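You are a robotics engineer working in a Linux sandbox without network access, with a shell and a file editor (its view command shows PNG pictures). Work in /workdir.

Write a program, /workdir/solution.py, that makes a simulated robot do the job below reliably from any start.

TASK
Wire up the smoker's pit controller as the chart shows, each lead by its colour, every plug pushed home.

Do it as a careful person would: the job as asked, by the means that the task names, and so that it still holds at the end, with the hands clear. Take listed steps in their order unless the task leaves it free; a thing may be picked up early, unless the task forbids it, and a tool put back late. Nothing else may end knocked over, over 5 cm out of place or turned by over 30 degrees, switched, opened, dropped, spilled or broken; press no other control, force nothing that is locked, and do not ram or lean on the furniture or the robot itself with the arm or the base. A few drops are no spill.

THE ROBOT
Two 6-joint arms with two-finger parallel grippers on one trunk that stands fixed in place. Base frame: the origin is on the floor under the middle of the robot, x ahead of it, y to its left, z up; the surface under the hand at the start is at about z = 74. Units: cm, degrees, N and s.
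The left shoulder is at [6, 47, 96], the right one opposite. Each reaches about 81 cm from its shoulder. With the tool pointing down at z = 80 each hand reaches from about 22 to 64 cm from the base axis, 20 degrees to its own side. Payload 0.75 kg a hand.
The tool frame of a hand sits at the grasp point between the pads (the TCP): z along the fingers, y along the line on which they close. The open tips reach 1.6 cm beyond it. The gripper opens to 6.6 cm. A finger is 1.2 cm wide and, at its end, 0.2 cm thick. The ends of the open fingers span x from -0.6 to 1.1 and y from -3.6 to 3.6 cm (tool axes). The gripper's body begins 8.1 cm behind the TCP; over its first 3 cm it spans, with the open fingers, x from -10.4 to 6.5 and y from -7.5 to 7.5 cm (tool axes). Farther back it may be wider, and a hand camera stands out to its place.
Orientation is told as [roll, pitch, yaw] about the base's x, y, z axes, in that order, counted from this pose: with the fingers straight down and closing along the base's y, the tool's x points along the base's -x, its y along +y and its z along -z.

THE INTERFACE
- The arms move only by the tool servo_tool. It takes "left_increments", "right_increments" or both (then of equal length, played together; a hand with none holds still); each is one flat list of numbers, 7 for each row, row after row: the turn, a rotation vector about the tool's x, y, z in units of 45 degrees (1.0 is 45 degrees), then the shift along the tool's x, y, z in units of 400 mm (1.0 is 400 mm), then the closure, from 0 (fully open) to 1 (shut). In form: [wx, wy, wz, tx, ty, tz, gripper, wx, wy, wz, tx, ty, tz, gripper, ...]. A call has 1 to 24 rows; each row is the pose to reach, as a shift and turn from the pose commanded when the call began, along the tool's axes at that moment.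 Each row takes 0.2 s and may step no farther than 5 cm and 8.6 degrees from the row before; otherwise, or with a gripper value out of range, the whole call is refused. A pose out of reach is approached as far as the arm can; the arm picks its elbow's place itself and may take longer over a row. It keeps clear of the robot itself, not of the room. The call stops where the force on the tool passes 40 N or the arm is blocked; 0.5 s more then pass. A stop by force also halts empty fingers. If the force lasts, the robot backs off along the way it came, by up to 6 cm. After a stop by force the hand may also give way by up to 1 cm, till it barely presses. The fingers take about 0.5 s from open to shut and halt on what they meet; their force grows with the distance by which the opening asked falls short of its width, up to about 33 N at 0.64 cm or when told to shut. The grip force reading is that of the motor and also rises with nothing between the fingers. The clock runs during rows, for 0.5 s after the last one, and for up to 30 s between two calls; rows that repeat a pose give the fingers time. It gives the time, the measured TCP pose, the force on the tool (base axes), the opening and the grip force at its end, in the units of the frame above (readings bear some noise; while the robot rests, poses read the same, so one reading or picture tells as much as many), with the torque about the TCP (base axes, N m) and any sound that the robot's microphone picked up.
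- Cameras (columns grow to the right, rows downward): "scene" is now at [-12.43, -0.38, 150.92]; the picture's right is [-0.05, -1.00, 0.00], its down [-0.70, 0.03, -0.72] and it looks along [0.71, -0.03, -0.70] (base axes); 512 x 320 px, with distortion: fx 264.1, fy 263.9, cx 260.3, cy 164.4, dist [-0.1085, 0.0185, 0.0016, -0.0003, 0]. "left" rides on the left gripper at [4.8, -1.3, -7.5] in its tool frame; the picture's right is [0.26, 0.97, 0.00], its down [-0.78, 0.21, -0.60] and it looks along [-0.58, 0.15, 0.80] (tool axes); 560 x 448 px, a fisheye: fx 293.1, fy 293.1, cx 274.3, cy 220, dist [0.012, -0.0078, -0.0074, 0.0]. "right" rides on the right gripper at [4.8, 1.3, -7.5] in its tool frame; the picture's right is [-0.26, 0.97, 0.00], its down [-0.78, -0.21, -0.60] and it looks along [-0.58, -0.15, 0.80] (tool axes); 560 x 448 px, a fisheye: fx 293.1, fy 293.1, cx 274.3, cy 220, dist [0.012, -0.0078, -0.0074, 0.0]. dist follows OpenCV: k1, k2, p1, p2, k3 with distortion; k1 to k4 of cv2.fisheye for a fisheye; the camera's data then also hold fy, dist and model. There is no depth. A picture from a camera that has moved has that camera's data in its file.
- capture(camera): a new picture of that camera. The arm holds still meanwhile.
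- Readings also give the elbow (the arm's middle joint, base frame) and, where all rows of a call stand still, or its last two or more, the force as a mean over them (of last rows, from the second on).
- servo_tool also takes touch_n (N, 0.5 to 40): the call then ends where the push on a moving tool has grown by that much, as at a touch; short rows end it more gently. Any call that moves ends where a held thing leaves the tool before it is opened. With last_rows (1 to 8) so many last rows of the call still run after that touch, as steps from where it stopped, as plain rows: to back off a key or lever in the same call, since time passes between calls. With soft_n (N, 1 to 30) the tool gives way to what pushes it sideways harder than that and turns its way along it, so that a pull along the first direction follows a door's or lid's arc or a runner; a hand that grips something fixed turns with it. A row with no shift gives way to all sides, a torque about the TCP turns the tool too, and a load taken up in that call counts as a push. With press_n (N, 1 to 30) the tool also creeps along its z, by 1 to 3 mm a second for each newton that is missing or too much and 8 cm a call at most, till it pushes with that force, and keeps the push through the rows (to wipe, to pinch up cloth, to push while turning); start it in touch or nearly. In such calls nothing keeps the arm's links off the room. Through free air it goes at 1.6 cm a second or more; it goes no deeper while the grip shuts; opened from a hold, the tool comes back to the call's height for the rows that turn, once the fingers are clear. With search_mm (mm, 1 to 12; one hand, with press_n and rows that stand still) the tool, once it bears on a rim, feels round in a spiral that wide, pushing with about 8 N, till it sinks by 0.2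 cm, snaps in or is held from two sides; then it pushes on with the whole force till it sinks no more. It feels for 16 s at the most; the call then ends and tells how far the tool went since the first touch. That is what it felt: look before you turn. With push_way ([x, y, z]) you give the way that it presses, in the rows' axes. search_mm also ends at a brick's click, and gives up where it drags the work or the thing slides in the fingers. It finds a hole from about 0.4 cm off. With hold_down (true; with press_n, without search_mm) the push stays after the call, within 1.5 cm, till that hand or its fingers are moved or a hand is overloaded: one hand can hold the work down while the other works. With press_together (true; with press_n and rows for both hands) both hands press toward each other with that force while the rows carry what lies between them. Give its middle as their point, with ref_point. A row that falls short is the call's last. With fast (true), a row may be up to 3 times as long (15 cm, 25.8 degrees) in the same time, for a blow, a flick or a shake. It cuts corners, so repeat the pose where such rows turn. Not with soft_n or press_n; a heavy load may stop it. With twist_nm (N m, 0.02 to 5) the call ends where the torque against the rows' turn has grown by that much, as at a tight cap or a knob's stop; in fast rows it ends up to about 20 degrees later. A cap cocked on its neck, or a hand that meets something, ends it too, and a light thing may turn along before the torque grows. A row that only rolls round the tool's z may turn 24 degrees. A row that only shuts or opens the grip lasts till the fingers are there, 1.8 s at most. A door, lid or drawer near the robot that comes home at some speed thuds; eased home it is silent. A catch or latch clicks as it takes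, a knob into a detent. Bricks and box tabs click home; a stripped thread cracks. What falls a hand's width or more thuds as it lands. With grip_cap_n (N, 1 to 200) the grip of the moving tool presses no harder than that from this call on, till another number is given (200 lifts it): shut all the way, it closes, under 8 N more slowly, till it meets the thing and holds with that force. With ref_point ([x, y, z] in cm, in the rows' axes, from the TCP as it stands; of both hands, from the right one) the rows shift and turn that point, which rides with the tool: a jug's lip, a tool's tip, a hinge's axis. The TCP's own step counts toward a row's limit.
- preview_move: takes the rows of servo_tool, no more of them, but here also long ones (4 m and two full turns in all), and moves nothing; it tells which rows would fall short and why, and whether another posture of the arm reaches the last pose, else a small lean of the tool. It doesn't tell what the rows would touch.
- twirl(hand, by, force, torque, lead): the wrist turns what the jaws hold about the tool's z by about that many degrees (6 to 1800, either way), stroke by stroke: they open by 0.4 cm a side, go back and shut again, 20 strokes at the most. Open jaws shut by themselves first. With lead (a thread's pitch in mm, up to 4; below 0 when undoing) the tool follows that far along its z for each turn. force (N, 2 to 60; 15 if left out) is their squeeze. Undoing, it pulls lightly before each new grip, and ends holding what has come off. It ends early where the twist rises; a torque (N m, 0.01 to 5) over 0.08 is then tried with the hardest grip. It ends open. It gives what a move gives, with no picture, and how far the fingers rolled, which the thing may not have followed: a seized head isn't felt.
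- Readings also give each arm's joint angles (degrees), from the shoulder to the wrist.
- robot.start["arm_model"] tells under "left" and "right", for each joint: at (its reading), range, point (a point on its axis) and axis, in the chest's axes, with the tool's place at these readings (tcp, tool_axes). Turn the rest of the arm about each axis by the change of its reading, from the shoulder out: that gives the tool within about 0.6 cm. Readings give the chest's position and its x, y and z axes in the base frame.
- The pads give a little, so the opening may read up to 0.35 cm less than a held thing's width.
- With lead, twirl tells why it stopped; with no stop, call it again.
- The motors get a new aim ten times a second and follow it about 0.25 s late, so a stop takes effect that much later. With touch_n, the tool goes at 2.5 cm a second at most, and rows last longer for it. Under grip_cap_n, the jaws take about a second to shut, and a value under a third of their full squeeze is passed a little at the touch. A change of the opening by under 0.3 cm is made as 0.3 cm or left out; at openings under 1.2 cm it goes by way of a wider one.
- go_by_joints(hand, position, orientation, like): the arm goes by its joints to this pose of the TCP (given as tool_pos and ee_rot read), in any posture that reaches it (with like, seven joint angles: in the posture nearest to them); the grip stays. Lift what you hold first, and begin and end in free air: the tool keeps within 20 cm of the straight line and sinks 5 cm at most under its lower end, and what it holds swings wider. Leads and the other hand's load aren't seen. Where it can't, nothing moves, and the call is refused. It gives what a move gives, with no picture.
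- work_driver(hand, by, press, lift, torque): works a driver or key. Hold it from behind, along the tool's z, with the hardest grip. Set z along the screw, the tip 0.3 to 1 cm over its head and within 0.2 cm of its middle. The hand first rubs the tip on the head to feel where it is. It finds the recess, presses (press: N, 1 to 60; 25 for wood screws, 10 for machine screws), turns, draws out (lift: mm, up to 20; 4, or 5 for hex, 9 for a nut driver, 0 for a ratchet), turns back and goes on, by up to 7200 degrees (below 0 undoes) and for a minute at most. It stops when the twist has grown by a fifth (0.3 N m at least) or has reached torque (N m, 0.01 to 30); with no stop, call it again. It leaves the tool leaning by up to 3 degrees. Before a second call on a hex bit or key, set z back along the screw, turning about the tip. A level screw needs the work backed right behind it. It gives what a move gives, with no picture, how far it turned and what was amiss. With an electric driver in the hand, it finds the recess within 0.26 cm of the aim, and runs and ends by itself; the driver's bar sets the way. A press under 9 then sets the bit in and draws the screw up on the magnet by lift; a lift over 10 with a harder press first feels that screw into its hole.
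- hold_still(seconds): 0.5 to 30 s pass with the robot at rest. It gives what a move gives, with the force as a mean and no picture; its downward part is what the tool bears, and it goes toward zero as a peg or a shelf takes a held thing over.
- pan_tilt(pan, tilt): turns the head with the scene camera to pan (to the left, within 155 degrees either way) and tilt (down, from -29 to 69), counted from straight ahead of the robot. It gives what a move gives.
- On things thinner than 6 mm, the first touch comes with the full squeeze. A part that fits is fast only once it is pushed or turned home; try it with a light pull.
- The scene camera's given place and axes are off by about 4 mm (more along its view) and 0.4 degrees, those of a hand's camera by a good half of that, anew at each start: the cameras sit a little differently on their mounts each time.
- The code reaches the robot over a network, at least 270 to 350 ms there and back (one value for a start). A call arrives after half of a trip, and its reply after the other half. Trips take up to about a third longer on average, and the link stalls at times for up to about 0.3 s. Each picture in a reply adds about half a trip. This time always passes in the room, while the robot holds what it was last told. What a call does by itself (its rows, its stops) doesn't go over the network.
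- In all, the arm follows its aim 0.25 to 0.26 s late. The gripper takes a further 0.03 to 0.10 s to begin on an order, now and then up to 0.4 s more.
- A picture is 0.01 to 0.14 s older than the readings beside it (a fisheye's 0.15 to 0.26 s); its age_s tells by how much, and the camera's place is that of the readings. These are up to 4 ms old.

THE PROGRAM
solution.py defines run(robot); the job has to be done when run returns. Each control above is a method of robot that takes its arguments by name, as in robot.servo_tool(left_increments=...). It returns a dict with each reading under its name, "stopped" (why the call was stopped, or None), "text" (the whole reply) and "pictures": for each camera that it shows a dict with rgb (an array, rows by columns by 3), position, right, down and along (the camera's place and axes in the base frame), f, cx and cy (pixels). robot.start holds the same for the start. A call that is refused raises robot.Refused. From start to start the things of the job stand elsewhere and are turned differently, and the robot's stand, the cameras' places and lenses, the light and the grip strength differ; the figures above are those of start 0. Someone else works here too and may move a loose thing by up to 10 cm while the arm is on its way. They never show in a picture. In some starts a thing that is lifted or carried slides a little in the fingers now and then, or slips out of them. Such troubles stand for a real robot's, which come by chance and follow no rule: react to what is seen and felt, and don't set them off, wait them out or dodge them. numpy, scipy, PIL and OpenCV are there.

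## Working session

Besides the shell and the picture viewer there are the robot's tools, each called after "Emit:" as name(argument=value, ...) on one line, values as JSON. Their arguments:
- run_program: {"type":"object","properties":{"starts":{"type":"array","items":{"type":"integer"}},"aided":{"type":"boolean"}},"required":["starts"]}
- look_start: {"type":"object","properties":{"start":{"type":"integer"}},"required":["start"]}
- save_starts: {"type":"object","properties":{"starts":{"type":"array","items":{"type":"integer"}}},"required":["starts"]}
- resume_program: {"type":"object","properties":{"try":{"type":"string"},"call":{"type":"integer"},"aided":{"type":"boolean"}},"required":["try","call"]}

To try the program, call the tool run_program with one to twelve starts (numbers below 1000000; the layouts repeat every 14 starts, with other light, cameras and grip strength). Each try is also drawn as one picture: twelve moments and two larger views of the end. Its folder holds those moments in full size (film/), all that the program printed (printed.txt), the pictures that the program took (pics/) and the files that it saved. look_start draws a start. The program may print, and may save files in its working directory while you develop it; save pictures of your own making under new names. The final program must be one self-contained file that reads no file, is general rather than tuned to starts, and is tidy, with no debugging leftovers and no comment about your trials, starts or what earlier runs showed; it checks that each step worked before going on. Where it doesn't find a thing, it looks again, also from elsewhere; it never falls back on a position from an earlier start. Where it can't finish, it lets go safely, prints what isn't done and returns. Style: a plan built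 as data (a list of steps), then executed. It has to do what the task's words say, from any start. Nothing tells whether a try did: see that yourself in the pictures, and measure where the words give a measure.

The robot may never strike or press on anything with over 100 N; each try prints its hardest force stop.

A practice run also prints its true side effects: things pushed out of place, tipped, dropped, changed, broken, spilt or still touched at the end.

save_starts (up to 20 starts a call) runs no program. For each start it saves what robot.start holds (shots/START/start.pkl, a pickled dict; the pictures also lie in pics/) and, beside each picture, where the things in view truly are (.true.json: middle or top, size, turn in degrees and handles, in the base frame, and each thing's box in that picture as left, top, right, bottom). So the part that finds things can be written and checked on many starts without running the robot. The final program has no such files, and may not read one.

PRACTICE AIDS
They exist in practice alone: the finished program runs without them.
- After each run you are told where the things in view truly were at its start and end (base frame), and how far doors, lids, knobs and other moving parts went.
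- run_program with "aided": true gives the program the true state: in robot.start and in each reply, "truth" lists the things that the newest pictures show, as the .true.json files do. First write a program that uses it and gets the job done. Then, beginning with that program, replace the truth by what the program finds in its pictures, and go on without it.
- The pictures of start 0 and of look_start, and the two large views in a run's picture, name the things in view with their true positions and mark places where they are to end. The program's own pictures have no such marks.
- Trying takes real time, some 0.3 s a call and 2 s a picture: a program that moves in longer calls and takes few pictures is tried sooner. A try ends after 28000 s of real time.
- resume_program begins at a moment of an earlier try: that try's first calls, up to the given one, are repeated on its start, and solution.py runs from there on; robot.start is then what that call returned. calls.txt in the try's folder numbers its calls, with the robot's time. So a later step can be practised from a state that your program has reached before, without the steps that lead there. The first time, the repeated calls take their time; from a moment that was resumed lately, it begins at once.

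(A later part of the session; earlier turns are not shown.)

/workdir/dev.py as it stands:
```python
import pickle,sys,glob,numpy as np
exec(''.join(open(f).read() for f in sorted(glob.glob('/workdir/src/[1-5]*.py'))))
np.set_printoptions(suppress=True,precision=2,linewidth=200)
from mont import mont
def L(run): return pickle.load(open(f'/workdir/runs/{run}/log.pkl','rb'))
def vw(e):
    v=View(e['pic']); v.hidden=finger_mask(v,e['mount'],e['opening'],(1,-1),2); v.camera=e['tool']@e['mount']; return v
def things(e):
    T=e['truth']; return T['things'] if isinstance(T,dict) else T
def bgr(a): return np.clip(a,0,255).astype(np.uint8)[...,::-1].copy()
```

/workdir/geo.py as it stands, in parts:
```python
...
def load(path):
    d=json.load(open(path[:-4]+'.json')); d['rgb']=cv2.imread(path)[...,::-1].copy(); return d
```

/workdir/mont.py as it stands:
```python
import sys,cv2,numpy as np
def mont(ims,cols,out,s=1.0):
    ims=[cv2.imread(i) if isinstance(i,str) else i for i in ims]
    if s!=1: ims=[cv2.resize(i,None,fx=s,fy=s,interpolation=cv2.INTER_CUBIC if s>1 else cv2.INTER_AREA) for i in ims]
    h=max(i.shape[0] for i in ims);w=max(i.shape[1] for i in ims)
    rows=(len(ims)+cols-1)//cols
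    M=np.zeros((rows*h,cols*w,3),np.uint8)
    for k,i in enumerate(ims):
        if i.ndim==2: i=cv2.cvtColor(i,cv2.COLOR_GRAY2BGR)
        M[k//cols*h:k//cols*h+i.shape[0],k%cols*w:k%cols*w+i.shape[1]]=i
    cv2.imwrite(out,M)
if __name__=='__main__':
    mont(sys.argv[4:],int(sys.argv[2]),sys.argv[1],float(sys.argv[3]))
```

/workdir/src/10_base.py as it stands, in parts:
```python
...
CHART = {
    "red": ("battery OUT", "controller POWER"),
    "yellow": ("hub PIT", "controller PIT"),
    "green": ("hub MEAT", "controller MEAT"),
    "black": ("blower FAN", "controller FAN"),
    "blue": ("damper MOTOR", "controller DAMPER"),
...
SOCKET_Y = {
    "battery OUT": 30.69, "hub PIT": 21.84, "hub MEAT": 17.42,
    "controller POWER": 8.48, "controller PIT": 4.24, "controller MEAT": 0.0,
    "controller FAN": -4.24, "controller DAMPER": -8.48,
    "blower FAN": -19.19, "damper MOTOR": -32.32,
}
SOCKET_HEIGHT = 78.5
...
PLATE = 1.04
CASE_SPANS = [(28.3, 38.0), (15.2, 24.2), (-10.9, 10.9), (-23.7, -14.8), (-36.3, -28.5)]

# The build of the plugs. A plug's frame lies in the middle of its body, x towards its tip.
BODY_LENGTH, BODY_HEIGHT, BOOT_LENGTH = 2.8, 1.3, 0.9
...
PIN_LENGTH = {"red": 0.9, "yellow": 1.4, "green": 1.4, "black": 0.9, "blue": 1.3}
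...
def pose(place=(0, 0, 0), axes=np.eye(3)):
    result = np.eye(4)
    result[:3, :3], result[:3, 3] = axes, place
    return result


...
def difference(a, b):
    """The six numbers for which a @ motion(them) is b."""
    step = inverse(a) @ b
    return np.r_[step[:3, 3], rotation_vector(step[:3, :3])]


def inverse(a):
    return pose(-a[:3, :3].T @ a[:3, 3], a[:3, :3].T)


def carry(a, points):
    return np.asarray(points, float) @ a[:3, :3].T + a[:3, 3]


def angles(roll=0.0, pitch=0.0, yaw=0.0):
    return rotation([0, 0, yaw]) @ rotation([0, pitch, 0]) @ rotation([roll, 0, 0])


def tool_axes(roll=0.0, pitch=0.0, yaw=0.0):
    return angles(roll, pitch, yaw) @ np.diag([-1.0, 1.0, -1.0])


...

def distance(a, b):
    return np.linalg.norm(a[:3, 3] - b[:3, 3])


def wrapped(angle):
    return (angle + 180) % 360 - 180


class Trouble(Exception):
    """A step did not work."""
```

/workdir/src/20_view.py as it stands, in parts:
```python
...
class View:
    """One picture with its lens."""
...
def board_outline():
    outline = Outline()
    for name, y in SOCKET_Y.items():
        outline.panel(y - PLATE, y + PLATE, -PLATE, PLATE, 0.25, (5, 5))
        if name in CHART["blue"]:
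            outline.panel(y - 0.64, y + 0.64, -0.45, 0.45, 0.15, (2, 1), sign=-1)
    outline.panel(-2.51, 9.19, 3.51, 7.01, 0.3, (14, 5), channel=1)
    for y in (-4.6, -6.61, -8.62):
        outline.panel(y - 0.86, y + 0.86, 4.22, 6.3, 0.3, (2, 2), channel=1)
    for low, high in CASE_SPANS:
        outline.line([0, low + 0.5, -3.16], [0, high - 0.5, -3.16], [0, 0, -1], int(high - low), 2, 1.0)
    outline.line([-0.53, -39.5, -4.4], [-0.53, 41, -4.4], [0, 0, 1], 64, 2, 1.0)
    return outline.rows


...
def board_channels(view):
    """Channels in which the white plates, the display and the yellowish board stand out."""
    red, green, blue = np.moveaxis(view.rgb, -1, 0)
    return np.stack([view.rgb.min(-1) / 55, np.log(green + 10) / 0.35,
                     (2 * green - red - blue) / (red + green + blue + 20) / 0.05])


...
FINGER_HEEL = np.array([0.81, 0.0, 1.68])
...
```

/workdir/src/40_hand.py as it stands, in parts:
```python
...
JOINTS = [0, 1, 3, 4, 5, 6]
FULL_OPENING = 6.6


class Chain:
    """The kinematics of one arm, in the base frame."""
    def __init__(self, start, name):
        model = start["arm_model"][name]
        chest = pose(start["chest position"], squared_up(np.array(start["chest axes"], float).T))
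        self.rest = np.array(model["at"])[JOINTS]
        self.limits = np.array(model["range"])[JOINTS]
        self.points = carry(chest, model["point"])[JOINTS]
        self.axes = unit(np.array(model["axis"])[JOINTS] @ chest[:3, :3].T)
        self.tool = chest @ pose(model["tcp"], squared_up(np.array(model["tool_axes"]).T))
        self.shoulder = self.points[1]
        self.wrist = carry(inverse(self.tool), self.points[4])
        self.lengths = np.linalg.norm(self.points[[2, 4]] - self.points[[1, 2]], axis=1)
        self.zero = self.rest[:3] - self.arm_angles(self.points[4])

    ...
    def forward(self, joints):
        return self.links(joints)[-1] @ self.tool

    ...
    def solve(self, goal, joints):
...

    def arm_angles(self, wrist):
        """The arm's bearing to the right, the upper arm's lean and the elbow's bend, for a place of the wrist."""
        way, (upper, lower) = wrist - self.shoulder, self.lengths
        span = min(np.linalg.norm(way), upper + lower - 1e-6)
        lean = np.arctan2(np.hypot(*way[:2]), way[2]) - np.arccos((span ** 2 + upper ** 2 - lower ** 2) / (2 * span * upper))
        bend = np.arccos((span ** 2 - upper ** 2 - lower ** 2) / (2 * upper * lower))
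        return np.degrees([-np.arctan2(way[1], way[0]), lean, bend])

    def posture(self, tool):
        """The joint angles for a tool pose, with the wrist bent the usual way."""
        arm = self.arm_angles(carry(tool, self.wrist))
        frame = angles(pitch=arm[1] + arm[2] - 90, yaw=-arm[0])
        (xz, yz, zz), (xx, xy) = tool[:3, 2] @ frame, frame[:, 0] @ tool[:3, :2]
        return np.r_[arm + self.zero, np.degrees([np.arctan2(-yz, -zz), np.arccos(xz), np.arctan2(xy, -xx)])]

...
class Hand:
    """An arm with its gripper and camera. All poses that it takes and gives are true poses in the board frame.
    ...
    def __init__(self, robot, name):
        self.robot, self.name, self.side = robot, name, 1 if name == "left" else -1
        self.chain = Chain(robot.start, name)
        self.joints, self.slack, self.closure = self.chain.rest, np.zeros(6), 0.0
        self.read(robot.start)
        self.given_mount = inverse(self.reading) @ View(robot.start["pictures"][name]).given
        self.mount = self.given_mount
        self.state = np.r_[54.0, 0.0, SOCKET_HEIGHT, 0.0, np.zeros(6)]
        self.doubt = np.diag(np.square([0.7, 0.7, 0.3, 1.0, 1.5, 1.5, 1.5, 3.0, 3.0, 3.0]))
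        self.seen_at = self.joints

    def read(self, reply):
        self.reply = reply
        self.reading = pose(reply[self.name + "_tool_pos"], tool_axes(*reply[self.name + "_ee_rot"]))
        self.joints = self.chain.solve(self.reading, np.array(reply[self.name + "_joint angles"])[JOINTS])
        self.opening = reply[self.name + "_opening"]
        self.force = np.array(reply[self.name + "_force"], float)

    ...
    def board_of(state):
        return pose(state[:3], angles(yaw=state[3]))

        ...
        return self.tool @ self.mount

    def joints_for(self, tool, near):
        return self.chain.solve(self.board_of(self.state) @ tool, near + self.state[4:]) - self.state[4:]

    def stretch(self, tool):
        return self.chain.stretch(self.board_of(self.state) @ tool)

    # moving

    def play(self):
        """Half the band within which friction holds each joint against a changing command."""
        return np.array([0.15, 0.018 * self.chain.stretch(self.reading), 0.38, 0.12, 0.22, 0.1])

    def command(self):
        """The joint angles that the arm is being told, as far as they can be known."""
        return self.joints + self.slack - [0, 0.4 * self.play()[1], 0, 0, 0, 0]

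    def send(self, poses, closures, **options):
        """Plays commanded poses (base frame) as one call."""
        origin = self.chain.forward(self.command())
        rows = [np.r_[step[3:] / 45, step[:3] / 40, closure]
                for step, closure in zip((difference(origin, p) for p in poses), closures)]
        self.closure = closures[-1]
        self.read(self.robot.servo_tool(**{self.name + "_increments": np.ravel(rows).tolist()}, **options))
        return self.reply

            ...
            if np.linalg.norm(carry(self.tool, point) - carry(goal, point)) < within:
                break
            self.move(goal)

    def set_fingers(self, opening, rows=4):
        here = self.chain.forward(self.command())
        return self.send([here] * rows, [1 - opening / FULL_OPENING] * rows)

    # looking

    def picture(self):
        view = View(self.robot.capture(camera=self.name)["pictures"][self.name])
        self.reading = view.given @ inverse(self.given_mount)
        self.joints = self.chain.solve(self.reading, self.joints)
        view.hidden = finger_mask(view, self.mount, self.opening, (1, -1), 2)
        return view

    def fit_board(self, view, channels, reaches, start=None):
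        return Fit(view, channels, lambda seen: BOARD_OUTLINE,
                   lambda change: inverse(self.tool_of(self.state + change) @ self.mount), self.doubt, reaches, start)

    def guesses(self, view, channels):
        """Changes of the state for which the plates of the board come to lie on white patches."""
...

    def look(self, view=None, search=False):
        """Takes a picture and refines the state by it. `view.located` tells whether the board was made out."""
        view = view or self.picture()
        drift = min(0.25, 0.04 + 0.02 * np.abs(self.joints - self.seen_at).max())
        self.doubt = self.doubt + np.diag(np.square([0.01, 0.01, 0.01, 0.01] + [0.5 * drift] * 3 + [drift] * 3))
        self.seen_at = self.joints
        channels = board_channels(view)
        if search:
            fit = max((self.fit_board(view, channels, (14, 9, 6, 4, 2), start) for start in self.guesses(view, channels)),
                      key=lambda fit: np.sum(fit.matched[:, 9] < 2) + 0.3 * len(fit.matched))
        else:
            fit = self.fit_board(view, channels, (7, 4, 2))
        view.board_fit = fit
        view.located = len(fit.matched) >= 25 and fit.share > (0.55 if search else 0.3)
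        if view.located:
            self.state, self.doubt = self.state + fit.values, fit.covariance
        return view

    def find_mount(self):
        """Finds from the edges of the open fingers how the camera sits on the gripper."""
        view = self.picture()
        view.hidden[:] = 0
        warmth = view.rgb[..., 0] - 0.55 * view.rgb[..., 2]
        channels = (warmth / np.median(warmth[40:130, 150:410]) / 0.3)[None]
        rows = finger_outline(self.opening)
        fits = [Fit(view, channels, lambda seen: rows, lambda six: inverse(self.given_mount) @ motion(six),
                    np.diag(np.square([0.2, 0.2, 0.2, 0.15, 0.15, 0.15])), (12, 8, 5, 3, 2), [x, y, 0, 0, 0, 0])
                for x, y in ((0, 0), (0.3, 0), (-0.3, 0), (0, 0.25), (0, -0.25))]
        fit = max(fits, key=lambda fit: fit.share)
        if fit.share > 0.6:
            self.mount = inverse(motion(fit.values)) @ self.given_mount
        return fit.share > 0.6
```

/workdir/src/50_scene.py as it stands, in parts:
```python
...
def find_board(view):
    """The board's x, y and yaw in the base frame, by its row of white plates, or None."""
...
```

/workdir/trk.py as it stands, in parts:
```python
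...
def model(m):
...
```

View /workdir/v/m.png

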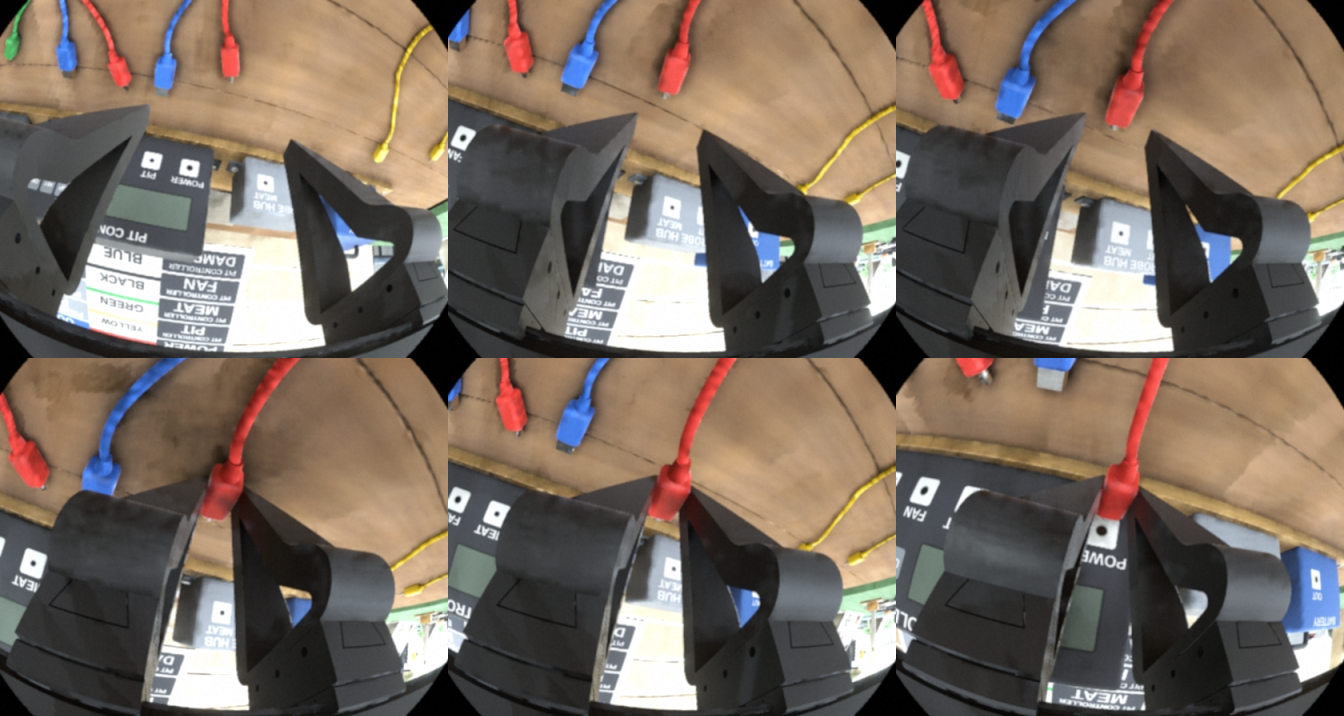

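```bash
cd /workdir && sed -i 's/np.arctan2(xy, -xx)/np.arctan2(-xy, -xx)/' src/40_hand.py && cat > t4.py <<'E'
from dev import *
import json
for s in range(14):
    st=pickle.load(open(f'shots/{s}/start.pkl','rb'))
    ch={n:Chain(st,n) for n in('left','right')}
    if s==0:
        for n,c in ch.items():
            print(c.limits.T,c.lengths,c.wrist,c.shoulder)
            rng=np.random.default_rng(0);e=0
            for k in range(200):
                q=c.rest+rng.uniform(-1,1,6)*[30,20,20,100,40,100];q[4]=abs(q[4]);e=np.maximum(e,np.abs(wrapped(c.posture(c.forward(q))-q)))
            print(e)
    print(s,find_board(View(st['pictures']['scene'])),ch['left'].shoulder)
for s in range(14,26):
    l=L(f'009_start{s}');print(s%14,[e['state'][:4] for e in l if e['tag']=='survey'][0])
E
python3 t4.py; cat an5.py | head -30
```

```text
[[-175. -104.    2. -175. -105. -175.]
 [ 175.   70.  178.  175.  126.  175.]] [30.58 30.  ] [ -0.01  -0.   -19.98] [ 5.99 46.99 95.99]
[0.01 0.01 0.02 0.08 0.05 0.11]
[[-175. -104.    2. -175. -105. -175.]
 [ 175.   70.  178.  175.  126.  175.]] [30.59 29.99] [ -0.    -0.01 -19.98] [  5.99 -47.01  95.99]
[ 59.28   0.02   0.05 179.32   0.07 179.55]
0 [54.8  6.4 78.5 -1.5] [ 5.99 46.99 95.99]
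1 [53.8 -4.6 78.5 -1.5] [ 6.   46.99 96.  ]
2 [50.2 -5.  78.5 -2. ] [ 6.   47.01 96.01]
3 [54.4  0.6 78.5 -1.5] [ 6.01 46.99 96.01]
4 [53.8  0.2 78.5 -1. ] [ 6.   47.02 96.02]
5 [53.2  4.4 78.5 -0.5] [ 6.01 46.99 96.  ]
6 [53.6 -5.2 78.5 -1.5] [ 6.   47.01 95.99]
7 [54.4  0.  78.5  0.5] [ 6.01 47.   96.  ]
8 [55.4 -5.2 78.5 -2.5] [ 5.99 47.01 95.99]
9 [54.2  0.6 78.5 -1.5] [ 6.01 46.99 96.01]
10 [53.2 -5.4 78.5  0. ] [ 5.99 47.04 96.01]
11 [54.2  1.2 78.5 -1.5] [ 6.01 46.99 96.  ]
12 [53.6  1.4 78.5 -1.5] [ 6.02 47.01 96.01]
13 [53.6  0.  78.5 -1.5] [ 5.99 47.01 95.99]
0 [53.81  4.67 78.25  0.06]
1 [53.55 -5.4  78.1  -0.69]
2 [48.59 -5.34 78.18 -0.12]
3 [54.    0.23 78.22  0.24]
4 [54.61  0.09 78.23  0.68]
5 [53.9   5.26 78.26  0.2 ]
6 [54.11 -4.93 78.23  0.33]
7 [53.43 -0.21 78.08  0.22]
8 [54.41 -4.53 78.1   1.07]
9 [53.83 -0.19 78.09  0.29]
10 [53.62 -5.35 78.27  0.2 ]
11 [53.15 -0.27 78.24  0.31]
import pickle,sys,numpy as np
src=''.join(open(f).read() for f in ('src/10_base.py','src/20_view.py','src/30_plug.py','src/40_hand.py'))
exec(src)
np.set_printoptions(suppress=True,precision=2,linewidth=200)
st=pickle.load(open('shots/0/start.pkl','rb'));ch=Chain(st,'left')
C=pickle.load(open('runs/008_start0/calls.pkl','rb'))
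rd=lambda o:pose(o['left_tool_pos'],tool_axes(*o['left_ee_rot']))
cmd=rd(st);seg=0;D=[]
for n,k,kw,o in C:
    if k!='servo_tool' or 'left_increments' not in kw: continue
    r=np.array(kw['left_increments']).reshape(-1,7)[-1]
    cmd=cmd@motion(np.r_[r[3:6]*40,r[:3]*45])
    q=ch.solve(rd(o),np.array(o['left_joint angles'])[JOINTS])
    if o['stopped'] or 'press_n' in kw: seg+=1;cmd=rd(o);print(n,'reset');continue
    qc=ch.solve(cmd,q);_,J=ch.jacobian(q)
    tau=-(np.degrees(J[:3]).T/100@np.array(o['left_force'])+J[3:].T@np.array(o['left_torque']))
    D.append((n,seg,*(qc-q),*tau));
    if n>20 and (n<45 or 60<n<80): print(n,seg,qc-q,tau,o['left_force'],o['left_torque'])
D=np.array(D)
for j in range(6):
    for s in (0,1):
        d=D[D[:,1]==s];p=np.polyfit(d[:,2+j],d[:,8+j],1);print(j,s,p,np.std(np.polyval(p,d[:,2+j])-d[:,8+j]).round(3),np.std(d[:,8+j]).round(3))
```

```bash
cd /workdir && python3 - <<'E'
import pickle,numpy as np
st=pickle.load(open('shots/0/start.pkl','rb'))
for n in('left','right'):print(np.round(st['arm_model'][n]['axis'],2).tolist())
E
python3 an5.py | tail -14
```

```text
[[0.0, 0.0, -1.0], [0.56, 0.83, 0.0], [0.0, 0.0, 0.0], [0.56, 0.83, 0.0], [-0.83, 0.56, 0.03], [0.56, 0.83, -0.0], [0.01, -0.01, 1.0]]
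[[0.0, 0.0, 1.0], [-0.87, 0.49, 0.0], [0.0, 0.0, 0.0], [-0.87, 0.49, 0.0], [0.48, 0.86, 0.19], [-0.87, 0.49, 0.0], [-0.01, -0.01, -1.0]]
110 reset
111 reset
0 0 [-0.49  0.52] 0.624 0.632
0 1 [-0.47  0.29] 0.808 0.811
1 0 [ 0.98 -0.23] 0.949 1.135
1 1 [ 0.51 -0.11] 1.403 1.471
2 0 [ 3.38 -1.49] 1.441 2.094
2 1 [ 2.23 -0.07] 2.937 3.343
3 0 [-0.3  -0.21] 0.258 0.278
3 1 [ 0.13 -0.21] 0.367 0.387
4 0 [ 0.05 -1.09] 1.123 1.123
4 1 [ 1.84 -2.82] 1.628 1.772
5 0 [-0.01 -0.01] 0.053 0.053
5 1 [0.02 0.01] 0.062 0.065
```

```bash
cd /workdir && cp -r src v/src_old && python3 - <<'E'
import re
p='src/40_hand.py';s=open(p).read()
s=s.replace('''FULL_OPENING = 6.6
''','''STIFFNESS = np.array([3.0, 2.0, 8.0, 1.5, 3.0, 1.0])     # N m for a degree between command and joint
FULL_OPENING = 6.6
''')
s=s.replace('''        self.limits = np.array(model["range"])[JOINTS]
''','''        self.mirror = np.array([1, 1, 1, 1, 1, 1] if name == "left" else [-1, 1, 1, -1, 1, -1])
''')
s=s.replace("self.zero = self.rest[:3] - self.arm_angles(self.points[4])","self.zero = (self.mirror * self.rest)[:3] - self.arm_angles(self.points[4])")
s=s.replace('''        return np.r_[arm + self.zero, np.degrees([np.arctan2(-yz, -zz), np.arccos(xz), np.arctan2(-xy, -xx)])]
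''','''        wrist = np.degrees([np.arctan2(-yz, -zz), np.arccos(np.clip(xz, -1, 1)), np.arctan2(-xy, -xx)])
        return self.mirror * np.r_[arm + self.zero, wrist]
''')
s=s.replace('''    def arm_angles(self, wrist):''','''    def reach(self, place, joints):
        """Turns the first three joints until the TCP is at this place."""
        joints = np.array(joints, float)
        for _ in range(6):
            tool, jacobian = self.jacobian(joints)
            slopes = jacobian[:3, :3]
            joints[:3] += np.linalg.solve(slopes.T @ slopes + 1e-3 * np.eye(3), slopes.T @ (place - tool[:3, 3]))
        return joints

    def line(self, first, last, shares):
        """Postures between two others, with the TCP on a straight line and the wrist's joints turning evenly."""
        a, b = self.forward(first)[:3, 3], self.forward(last)[:3, 3]
        return [self.reach(a + share * (b - a), first + share * (last - first)) for share in shares]

    def arm_angles(self, wrist):''')
a=s.index("    def joints_for(self, tool, near):");b=s.index("    # moving")
s=s[:a]+'''    def placed(self, tool):
        """A pose of the board frame in the base frame."""
        return self.board_of(self.state) @ tool

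    def from_base(self, place, **turn):
        """The tool's pose at a place in the base frame."""
        return inverse(self.board_of(self.state)) @ pose(place, tool_axes(**turn))

    def ease(self, tool):
        """1 for a pose that the arm takes easily, below 0 for one out of reach or awkward for the wrist."""
        stretch = self.chain.stretch(self.placed(tool))
        roll, bend, spin = np.abs(self.chain.posture(self.placed(tool))[3:])
        return min(1, (59.2 - stretch) / 3, (stretch - 20) / 3, (bend - 7) / 10, (120 - bend) / 10,
                   (130 - roll) / 30, (165 - spin) / 20)

'''+s[b:]
a=s.index("    def send(self");b=s.index("    # looking")
s=s[:a]+'''    def send(self, postures):
        """Plays commanded postures as one call."""
        origin = self.chain.forward(self.command())
        steps = [difference(origin, self.chain.forward(joints)) for joints in postures]
        rows = [np.r_[step[3:] / 45, step[:3] / 40, self.closure] for step in steps]
        self.read(self.robot.servo_tool(**{self.name + "_increments": np.ravel(rows).tolist()}))

    def follow(self, path, settle):
        """Goes through postures, one a row, leading each joint by its play in the way that it turns."""
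        while len(path):
            part, path = path[:20], path[20:]
            before, play, sag = self.joints, self.play(), self.command() - self.joints - self.slack
            joints, slack, postures = before, self.slack, []
            for following in part:
                share = np.clip(np.abs(following - joints) / 0.06 - 0.3, 0, 1)
                slack = slack + share * (np.sign(following - joints) * play - slack)
                joints = following
                postures.append(joints + slack + sag)
            self.send(postures + postures[-1:] * (0 if len(path) else settle))
            self.slack = np.clip(slack + joints - self.joints, -play, play)
            moved_on = ((self.joints - before) * np.sign(slack) > 0.2) & (np.abs(slack) > 0.9 * play)
            self.slack = np.where(moved_on, slack, self.slack)
            if self.stopped:
                raise Trouble(f"the {self.name} arm was stopped: {self.stopped}")

    def posture(self, tool):
        """The true joint angles for a tool pose."""
        return self.chain.solve(self.placed(tool), self.chain.posture(self.placed(tool)))

    def move(self, *goals, speed=3.0):
        """Goes on straight lines through the tool poses given, at up to `speed` cm a row."""
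        path, here = [], self.joints + self.state[4:]
        for goal in goals:
            there = self.posture(goal)
            tools = [self.chain.forward(joints) for joints in self.chain.line(here, there, np.linspace(0, 1, 7))]
            steps = np.array([difference(a, b) for a, b in zip(tools, tools[1:])])
            count = 1 + int(max(6 * np.linalg.norm(steps[:, :3], axis=1).max() / speed,
                                6 * np.linalg.norm(steps[:, 3:], axis=1).max() / 5.5, np.abs(there - here).max() / 10))
            shares = np.arange(1, count + 1) / count
            if goal is goals[-1] and count > 1:
                shares = np.r_[shares[:-1], 1 - 0.4 / count, 1 - 0.1 / count, 1]
            path += self.chain.line(here, there, shares)
            here = there
        self.follow([joints - self.state[4:] for joints in path], 2)

    def settle_at(self, goal, within=0.1, tries=3):
        """Corrects until the fingertips lie where the pose `goal` puts them."""
        for _ in range(tries):
            if np.linalg.norm(carry(self.tool, FINGER_HEEL) - carry(goal, FINGER_HEEL)) < within:
                break
            self.move(goal, speed=0.5)

    def bear(self, force):
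        """Leans on what the tool touches so that the force read becomes this one."""
        for_metres = np.degrees(self.chain.jacobian(self.joints)[1][:3]) / 100
        change = for_metres.T @ (self.force - force) / STIFFNESS
        self.send([self.command() + share * change for share in (0.35, 0.7, 1, 1, 1)])

    def set_fingers(self, opening):
        self.closure = 1 - opening / FULL_OPENING
        self.send([self.command()] * 4)

'''+s[b:]
s=s.replace('''        self.reply = reply
''','''        self.stopped, self.heard = reply.get("stopped"), reply.get("heard") or ""
''')
a=s.index("    def look(self");b=s.index("    def find_mount")
s=s[:a]+'''    def look(self, search=False):
        """Takes a picture and refines the state by it. `view.located` tells whether the board was made out."""
        view = self.picture()
        drift = min(0.25, 0.04 + 0.02 * np.abs(self.joints - self.seen_at).max())
        self.doubt = self.doubt + np.diag(np.square([0.01, 0.01, 0.01, 0.01] + [0.5 * drift] * 3 + [drift] * 3))
        self.seen_at = self.joints
        channels = board_channels(view)
        if search:
            fit = max((self.fit_board(view, channels, (14, 9, 6, 4, 2), start) for start in self.guesses(view, channels)),
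                      key=lambda fit: np.sum(fit.matched[:, 9] < 2) + 0.3 * len(fit.matched))
        else:
            fit = self.fit_board(view, channels, (7, 4, 2))
            if fit.share < 0.6:
                wider = self.fit_board(view, channels, (14, 9, 6, 4, 2))
                fit = wider if len(wider.matched) > 1.25 * len(fit.matched) + 5 else fit
        view.board_fit = fit
        view.located = len(fit.matched) >= 25 and fit.share > (0.55 if search else 0.35)
        if view.located:
            self.state, self.doubt = self.state + fit.values, fit.covariance
        view.camera = self.camera
        return view

'''+s[b:]
s=s.replace('''        self.state = np.r_[54.0, 0.0, SOCKET_HEIGHT, 0.0, np.zeros(6)]
        self.doubt = np.diag(np.square([0.7, 0.7, 0.3, 1.0, 1.5, 1.5, 1.5, 3.0, 3.0, 3.0]))
        self.seen_at = self.joints
''','''        self.begin(np.zeros(4))

    def begin(self, board):
        """Starts afresh from a rough place and yaw of the board."""
        self.state, self.seen_at = np.r_[board, np.zeros(6)], self.joints
        self.doubt = np.diag(np.square([0.7, 0.7, 0.3, 1.0, 1.5, 1.5, 1.5, 3.0, 3.0, 3.0]))
''')
open(p,'w').write(s)
E
python3 t4.py | head -6; python3 - <<'E'
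import pickle
C=pickle.load(open('/workdir/runs/008_start0/calls.pkl','rb'))
for n,k,kw,o in C:
    if n in(37,75,74): print(n,{a:b for a,b in o.items() if a not in('text',) and 'right' not in a})
E
```

```text
37 {'stopped': 'stopped in row 4 (left hand): the force on the tool passed its limit at 40 N (the readings are from after the stop); the commanded pose is now the measured one', 'time': 67.9, 'left_tool_pos': [52.44, 13.2, 79.6], 'left_ee_rot': [4.3, -30.6, -2.3], 'left_force': [-0.8, -2.1, 5.9], 'left_mean force': [-19.22, 10.94, 6.87], 'left_torque': [-0.17, -0.03, 0.0], 'left_opening': 1.18, 'left_grip_force': 33.2, 'left_joint angles': [43.9, 44.5, 0.0, 78.8, -36.1, 41.7, 67.0], 'left_elbow': [24.21, 29.5, 113.2], "left joints allow a turn about the tool's z of": [240.0, -100.0], 'the left tool went since the first touch': [0.73, -0.05, 0.03], 'chest position': [-0.04, -0.0, 95.99], 'chest axes': [[1.0, 0.0, 0.0004], [0.0, 1.0, -0.0001], [-0.0004, 0.0001, 1.0]], 'head pan, tilt': [0.0, 50.0], 'heard': 'snap', 'stops so far': '1, the hardest at 40 N', 'stopped in row 4 (left hand)': 'the force on the tool passed its limit at 40 N (the readings are from after the stop); the commanded pose is now the measured one'}
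74 {'stopped': None, 'time': 123.4, 'left_tool_pos': [51.68, 35.3, 79.87], 'left_ee_rot': [5.2, -28.3, -5.9], 'left_force': [-24.1, 6.3, 10.7], 'left_mean force': [-23.43, 6.53, 10.35], 'left_torque': [0.3, 0.11, 0.16], 'left_opening': 1.18, 'left_grip_force': 33.4, 'left_joint angles': [19.1, 26.5, 0.0, 112.9, -39.6, 17.9, 50.0], 'left_elbow': [23.7, 40.89, 120.2], "left joints allow a turn about the tool's z of": [220.0, -120.0], 'chest position': [-0.05, -0.01, 95.99], 'chest axes': [[1.0, 0.0, 0.0005], [0.0, 1.0, 0.0], [-0.0005, 0.0, 1.0]], 'head pan, tilt': [0.0, 50.0], 'stops so far': '1, the hardest at 40 N'}
75 {'stopped': None, 'time': 124.8, 'left_tool_pos': [52.08, 35.28, 79.86], 'left_ee_rot': [4.7, -28.3, -5.5], 'left_force': [-24.8, 7.3, 9.1], 'left_mean force': [-24.0, 8.57, 8.37], 'left_torque': [-0.03, -0.12, 0.02], 'left_opening': 1.18, 'left_grip_force': 32.8, 'left_joint angles': [18.8, 27.0, 0.0, 112.0, -37.6, 18.0, 48.1], 'left_elbow': [23.91, 40.9, 120.0], "left joints allow a turn about the tool's z of": [220.0, -130.0], 'chest position': [-0.05, -0.0, 95.99], 'chest axes': [[1.0, 0.0, 0.0005], [0.0, 1.0, -0.0001], [-0.0005, 0.0001, 1.0]], 'head pan, tilt': [0.0, 50.0], 'heard': 'snap', 'stops so far': '1, the hardest at 40 N'}Traceback (most recent call last):
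  File "/workdir/t4.py", line 8, in <module>
    print(c.limits.T,c.lengths,c.wrist,c.shoulder)
          ^^^^^^^^
AttributeError: 'Chain' object has no attribute 'limits'
```

```bash
cd /workdir && python3 - <<'E'
p='src/10_base.py';s=open(p).read()
s=s.replace('''CASE_SPANS = [(28.3, 38.0), (15.2, 24.2), (-10.9, 10.9), (-23.7, -14.8), (-36.3, -28.5)]
''','''CASES = [(28.3, 38.0, 7.5), (15.2, 24.2, 3.8), (-10.9, 10.9, 9.4), (-23.7, -14.8, 10.4), (-36.3, -28.5, 6.0)]  # y, y, top
''')
s=s.replace('''def distance(a, b):''','''def raised(a, height):
    return pose([0, 0, height]) @ a


def distance(a, b):''')
open(p,'w').write(s)
p='src/20_view.py';s=open(p).read()
s=s.replace("for low, high in CASE_SPANS:","for low, high, _ in CASES:")
open(p,'w').write(s)
E
sed -i 's/c.limits.T,//' t4.py; python3 t4.py | head -4
cat > src/55_grip.py <<'E'

# ---------------------------------------------------------------- ways to hold a plug

# Outermost points of the gripper in the tool's frame, with room to spare.
GRIPPER = np.array([[x, y, -7.7] for x in (-10.8, -8, -5.5, -3) for y in (-2.5, 2.5)]
                   + [[x, y, -7.7] for x in (-3, 3) for y in (-7.9, -5, 5, 7.9)]
                   + [[6.9, y, -6.9] for y in (-3, 3)]
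                   + [[-0.4 + 0.355 * (z - 1.6), y, z] for y in (-1.6, 1.6) for z in (1.3, -0.5, -2, -3.5, -5, -6.5)])
PITCHES = range(14, 43, 4)


def keeps_off_cases(tool):
    x, y, z = carry(tool, GRIPPER).T
    return not any(((x > 0) & (y > low - 0.5) & (y < high + 0.5) & (z < top)).any() for low, high, top in CASES)


@functools.cache
def grip_pose(pitch, turn=0):
    """The tool's pose in the frame of a lying plug, its fingers leaning back by `pitch` and just off the table."""
    heel = np.array([-0.35, 0, 0.12 - BODY_HEIGHT / 2])
    axes = tool_axes(pitch=-pitch)
    return pose(axes=angles(yaw=turn)) @ pose(heel - axes @ FINGER_HEEL, axes)


def before_socket(colour, socket, gap, roll=0, offset=(0, 0)):
    """The pose of a plug whose tip is `gap` short of the socket's plate."""
    return pose([-BODY_LENGTH / 2 - PIN_LENGTH[colour] - gap, SOCKET_Y[socket] + offset[0], offset[1]], angles(roll))


def ease_of_picking(hand, tool):
    return min(hand.ease(tool), hand.ease(raised(tool, 4.5))) if keeps_off_cases(tool) else -9


def ways_into(hands, colour, socket):
    """The (ease, hand, pitch, roll) with which a plug can be brought into this socket."""
    ways = []
    for hand in hands:
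        for pitch in PITCHES:
            for roll in (0,):
                tools = [before_socket(colour, socket, gap, roll) @ grip_pose(pitch) for gap in (4, -PIN_LENGTH[colour])]
                ease = min(map(hand.ease, tools))
                if ease > 0 and keeps_off_cases(tools[1]):
                    ways.append((ease - 0.02 * abs(pitch - 30), hand, pitch, roll))
    return ways


def best_way(ways, plug):
    """Of the ways into a socket, the best one that can also pick this plug up, or None."""
    rated = [(ease_of_picking(way[1], plug @ grip_pose(way[2])), way) for way in ways]
    return max(((min(pick, 0.6) + min(way[0], 0.6) + 0.1 * (pick + way[0]), *way[1:]) for pick, way in rated if pick > 0),
               key=lambda way: way[0], default=None)
E
cat > t5.py <<'E'
from dev import *
import json,time
BO={0:(54,5.2),1:(54,-5.2),2:(49,-5.2),3:(54,0),4:(54,0),5:(54,5.2),6:(54,-5.2),7:(54,0),8:(54.5,-5),9:(54,0),10:(54,-5.2),11:(54,0),12:(54,0),13:(54,0)}
for s in range(14):
    st=pickle.load(open(f'shots/{s}/start.pkl','rb'))
    H=[Hand(type('R',(),dict(start=st)),n) for n in('left','right')]
    for h in H:h.begin([*BO[s],78.5,0])
    T=json.load(open(glob.glob(f'shots/{s}/pics/*scene*.true.json')[0])); T=T['things'] if isinstance(T,dict) else T
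    out=[]
    for c in ('blue','red','yellow','green','black'):
        P=sorted([inverse(H[0].board_of(H[0].state))@pose([*t['centre'][:2],74.65],angles(yaw=t['yaw']+90)) for t in T if t['name']==c+' plug'],key=lambda p:p[1,3])
        for p,k in zip(P,sorted(CHART[c],key=SOCKET_Y.get)):
            W=ways_into(H,c,k);w=best_way(W,p)
            out.append(k.split()[0][:3]+k.split()[1][:3]+':'+(f'{w[1].name[0]}{w[2]}' if w else f'--{len(W)}'))
    print(s,' '.join(out))
E
python3 t5.py
```

```text
[30.58 30.  ] [ -0.01  -0.   -19.98] [ 5.99 46.99 95.99]
[0.01 0.01 0.02 0.08 0.05 0.11]
[30.59 29.99] [ -0.    -0.01 -19.98] [  5.99 -47.01  95.99]
[0.03 0.02 0.05 0.07 0.07 0.1 ]
0 damMOT:r30 conDAM:--6 conPOW:l30 batOUT:l22 conPIT:l30 hubPIT:l30 conMEA:--7 hubMEA:l34 bloFAN:r30 conFAN:r42
1 damMOT:r30 conDAM:r30 conPOW:l34 batOUT:l30 conPIT:l42 hubPIT:l14 conMEA:r22 hubMEA:--8 bloFAN:--6 conFAN:r18
2 damMOT:r18 conDAM:r30 conPOW:l30 batOUT:l30 conPIT:l38 hubPIT:l30 conMEA:r30 hubMEA:--8 bloFAN:r26 conFAN:r18
3 damMOT:r26 conDAM:r42 conPOW:l30 batOUT:l30 conPIT:l30 hubPIT:l30 conMEA:r38 hubMEA:l14 bloFAN:--6 conFAN:r18
4 damMOT:r26 conDAM:--7 conPOW:l30 batOUT:l30 conPIT:l18 hubPIT:l14 conMEA:r42 hubMEA:--8 bloFAN:r26 conFAN:r30
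5 damMOT:r38 conDAM:--6 conPOW:l30 batOUT:l22 conPIT:l30 hubPIT:l14 conMEA:--7 hubMEA:l42 bloFAN:r30 conFAN:r42
6 damMOT:r26 conDAM:r30 conPOW:l38 batOUT:l22 conPIT:--6 hubPIT:l14 conMEA:r22 hubMEA:--8 bloFAN:r22 conFAN:r18
7 damMOT:r26 conDAM:r30 conPOW:l30 batOUT:l26 conPIT:l30 hubPIT:l30 conMEA:r42 hubMEA:l42 bloFAN:r30 conFAN:r30
8 damMOT:r22 conDAM:--7 conPOW:l34 batOUT:l30 conPIT:--6 hubPIT:l18 conMEA:r30 hubMEA:--8 bloFAN:r26 conFAN:r30
9 damMOT:r26 conDAM:--7 conPOW:l30 batOUT:l30 conPIT:l30 hubPIT:l14 conMEA:r34 hubMEA:--8 bloFAN:r22 conFAN:r30
10 damMOT:r30 conDAM:r38 conPOW:l34 batOUT:l30 conPIT:r42 hubPIT:l30 conMEA:r30 hubMEA:--8 bloFAN:--6 conFAN:r18
11 damMOT:r26 conDAM:--7 conPOW:l30 batOUT:l30 conPIT:l30 hubPIT:l30 conMEA:r42 hubMEA:l42 bloFAN:--6 conFAN:r30
12 damMOT:r26 conDAM:r30 conPOW:l30 batOUT:l26 conPIT:l34 hubPIT:l18 conMEA:r42 hubMEA:--8 bloFAN:r22 conFAN:r18
13 damMOT:r26 conDAM:--7 conPOW:l30 batOUT:l30 conPIT:l30 hubPIT:l26 conMEA:--6 hubMEA:--8 bloFAN:r30 conFAN:r30
```

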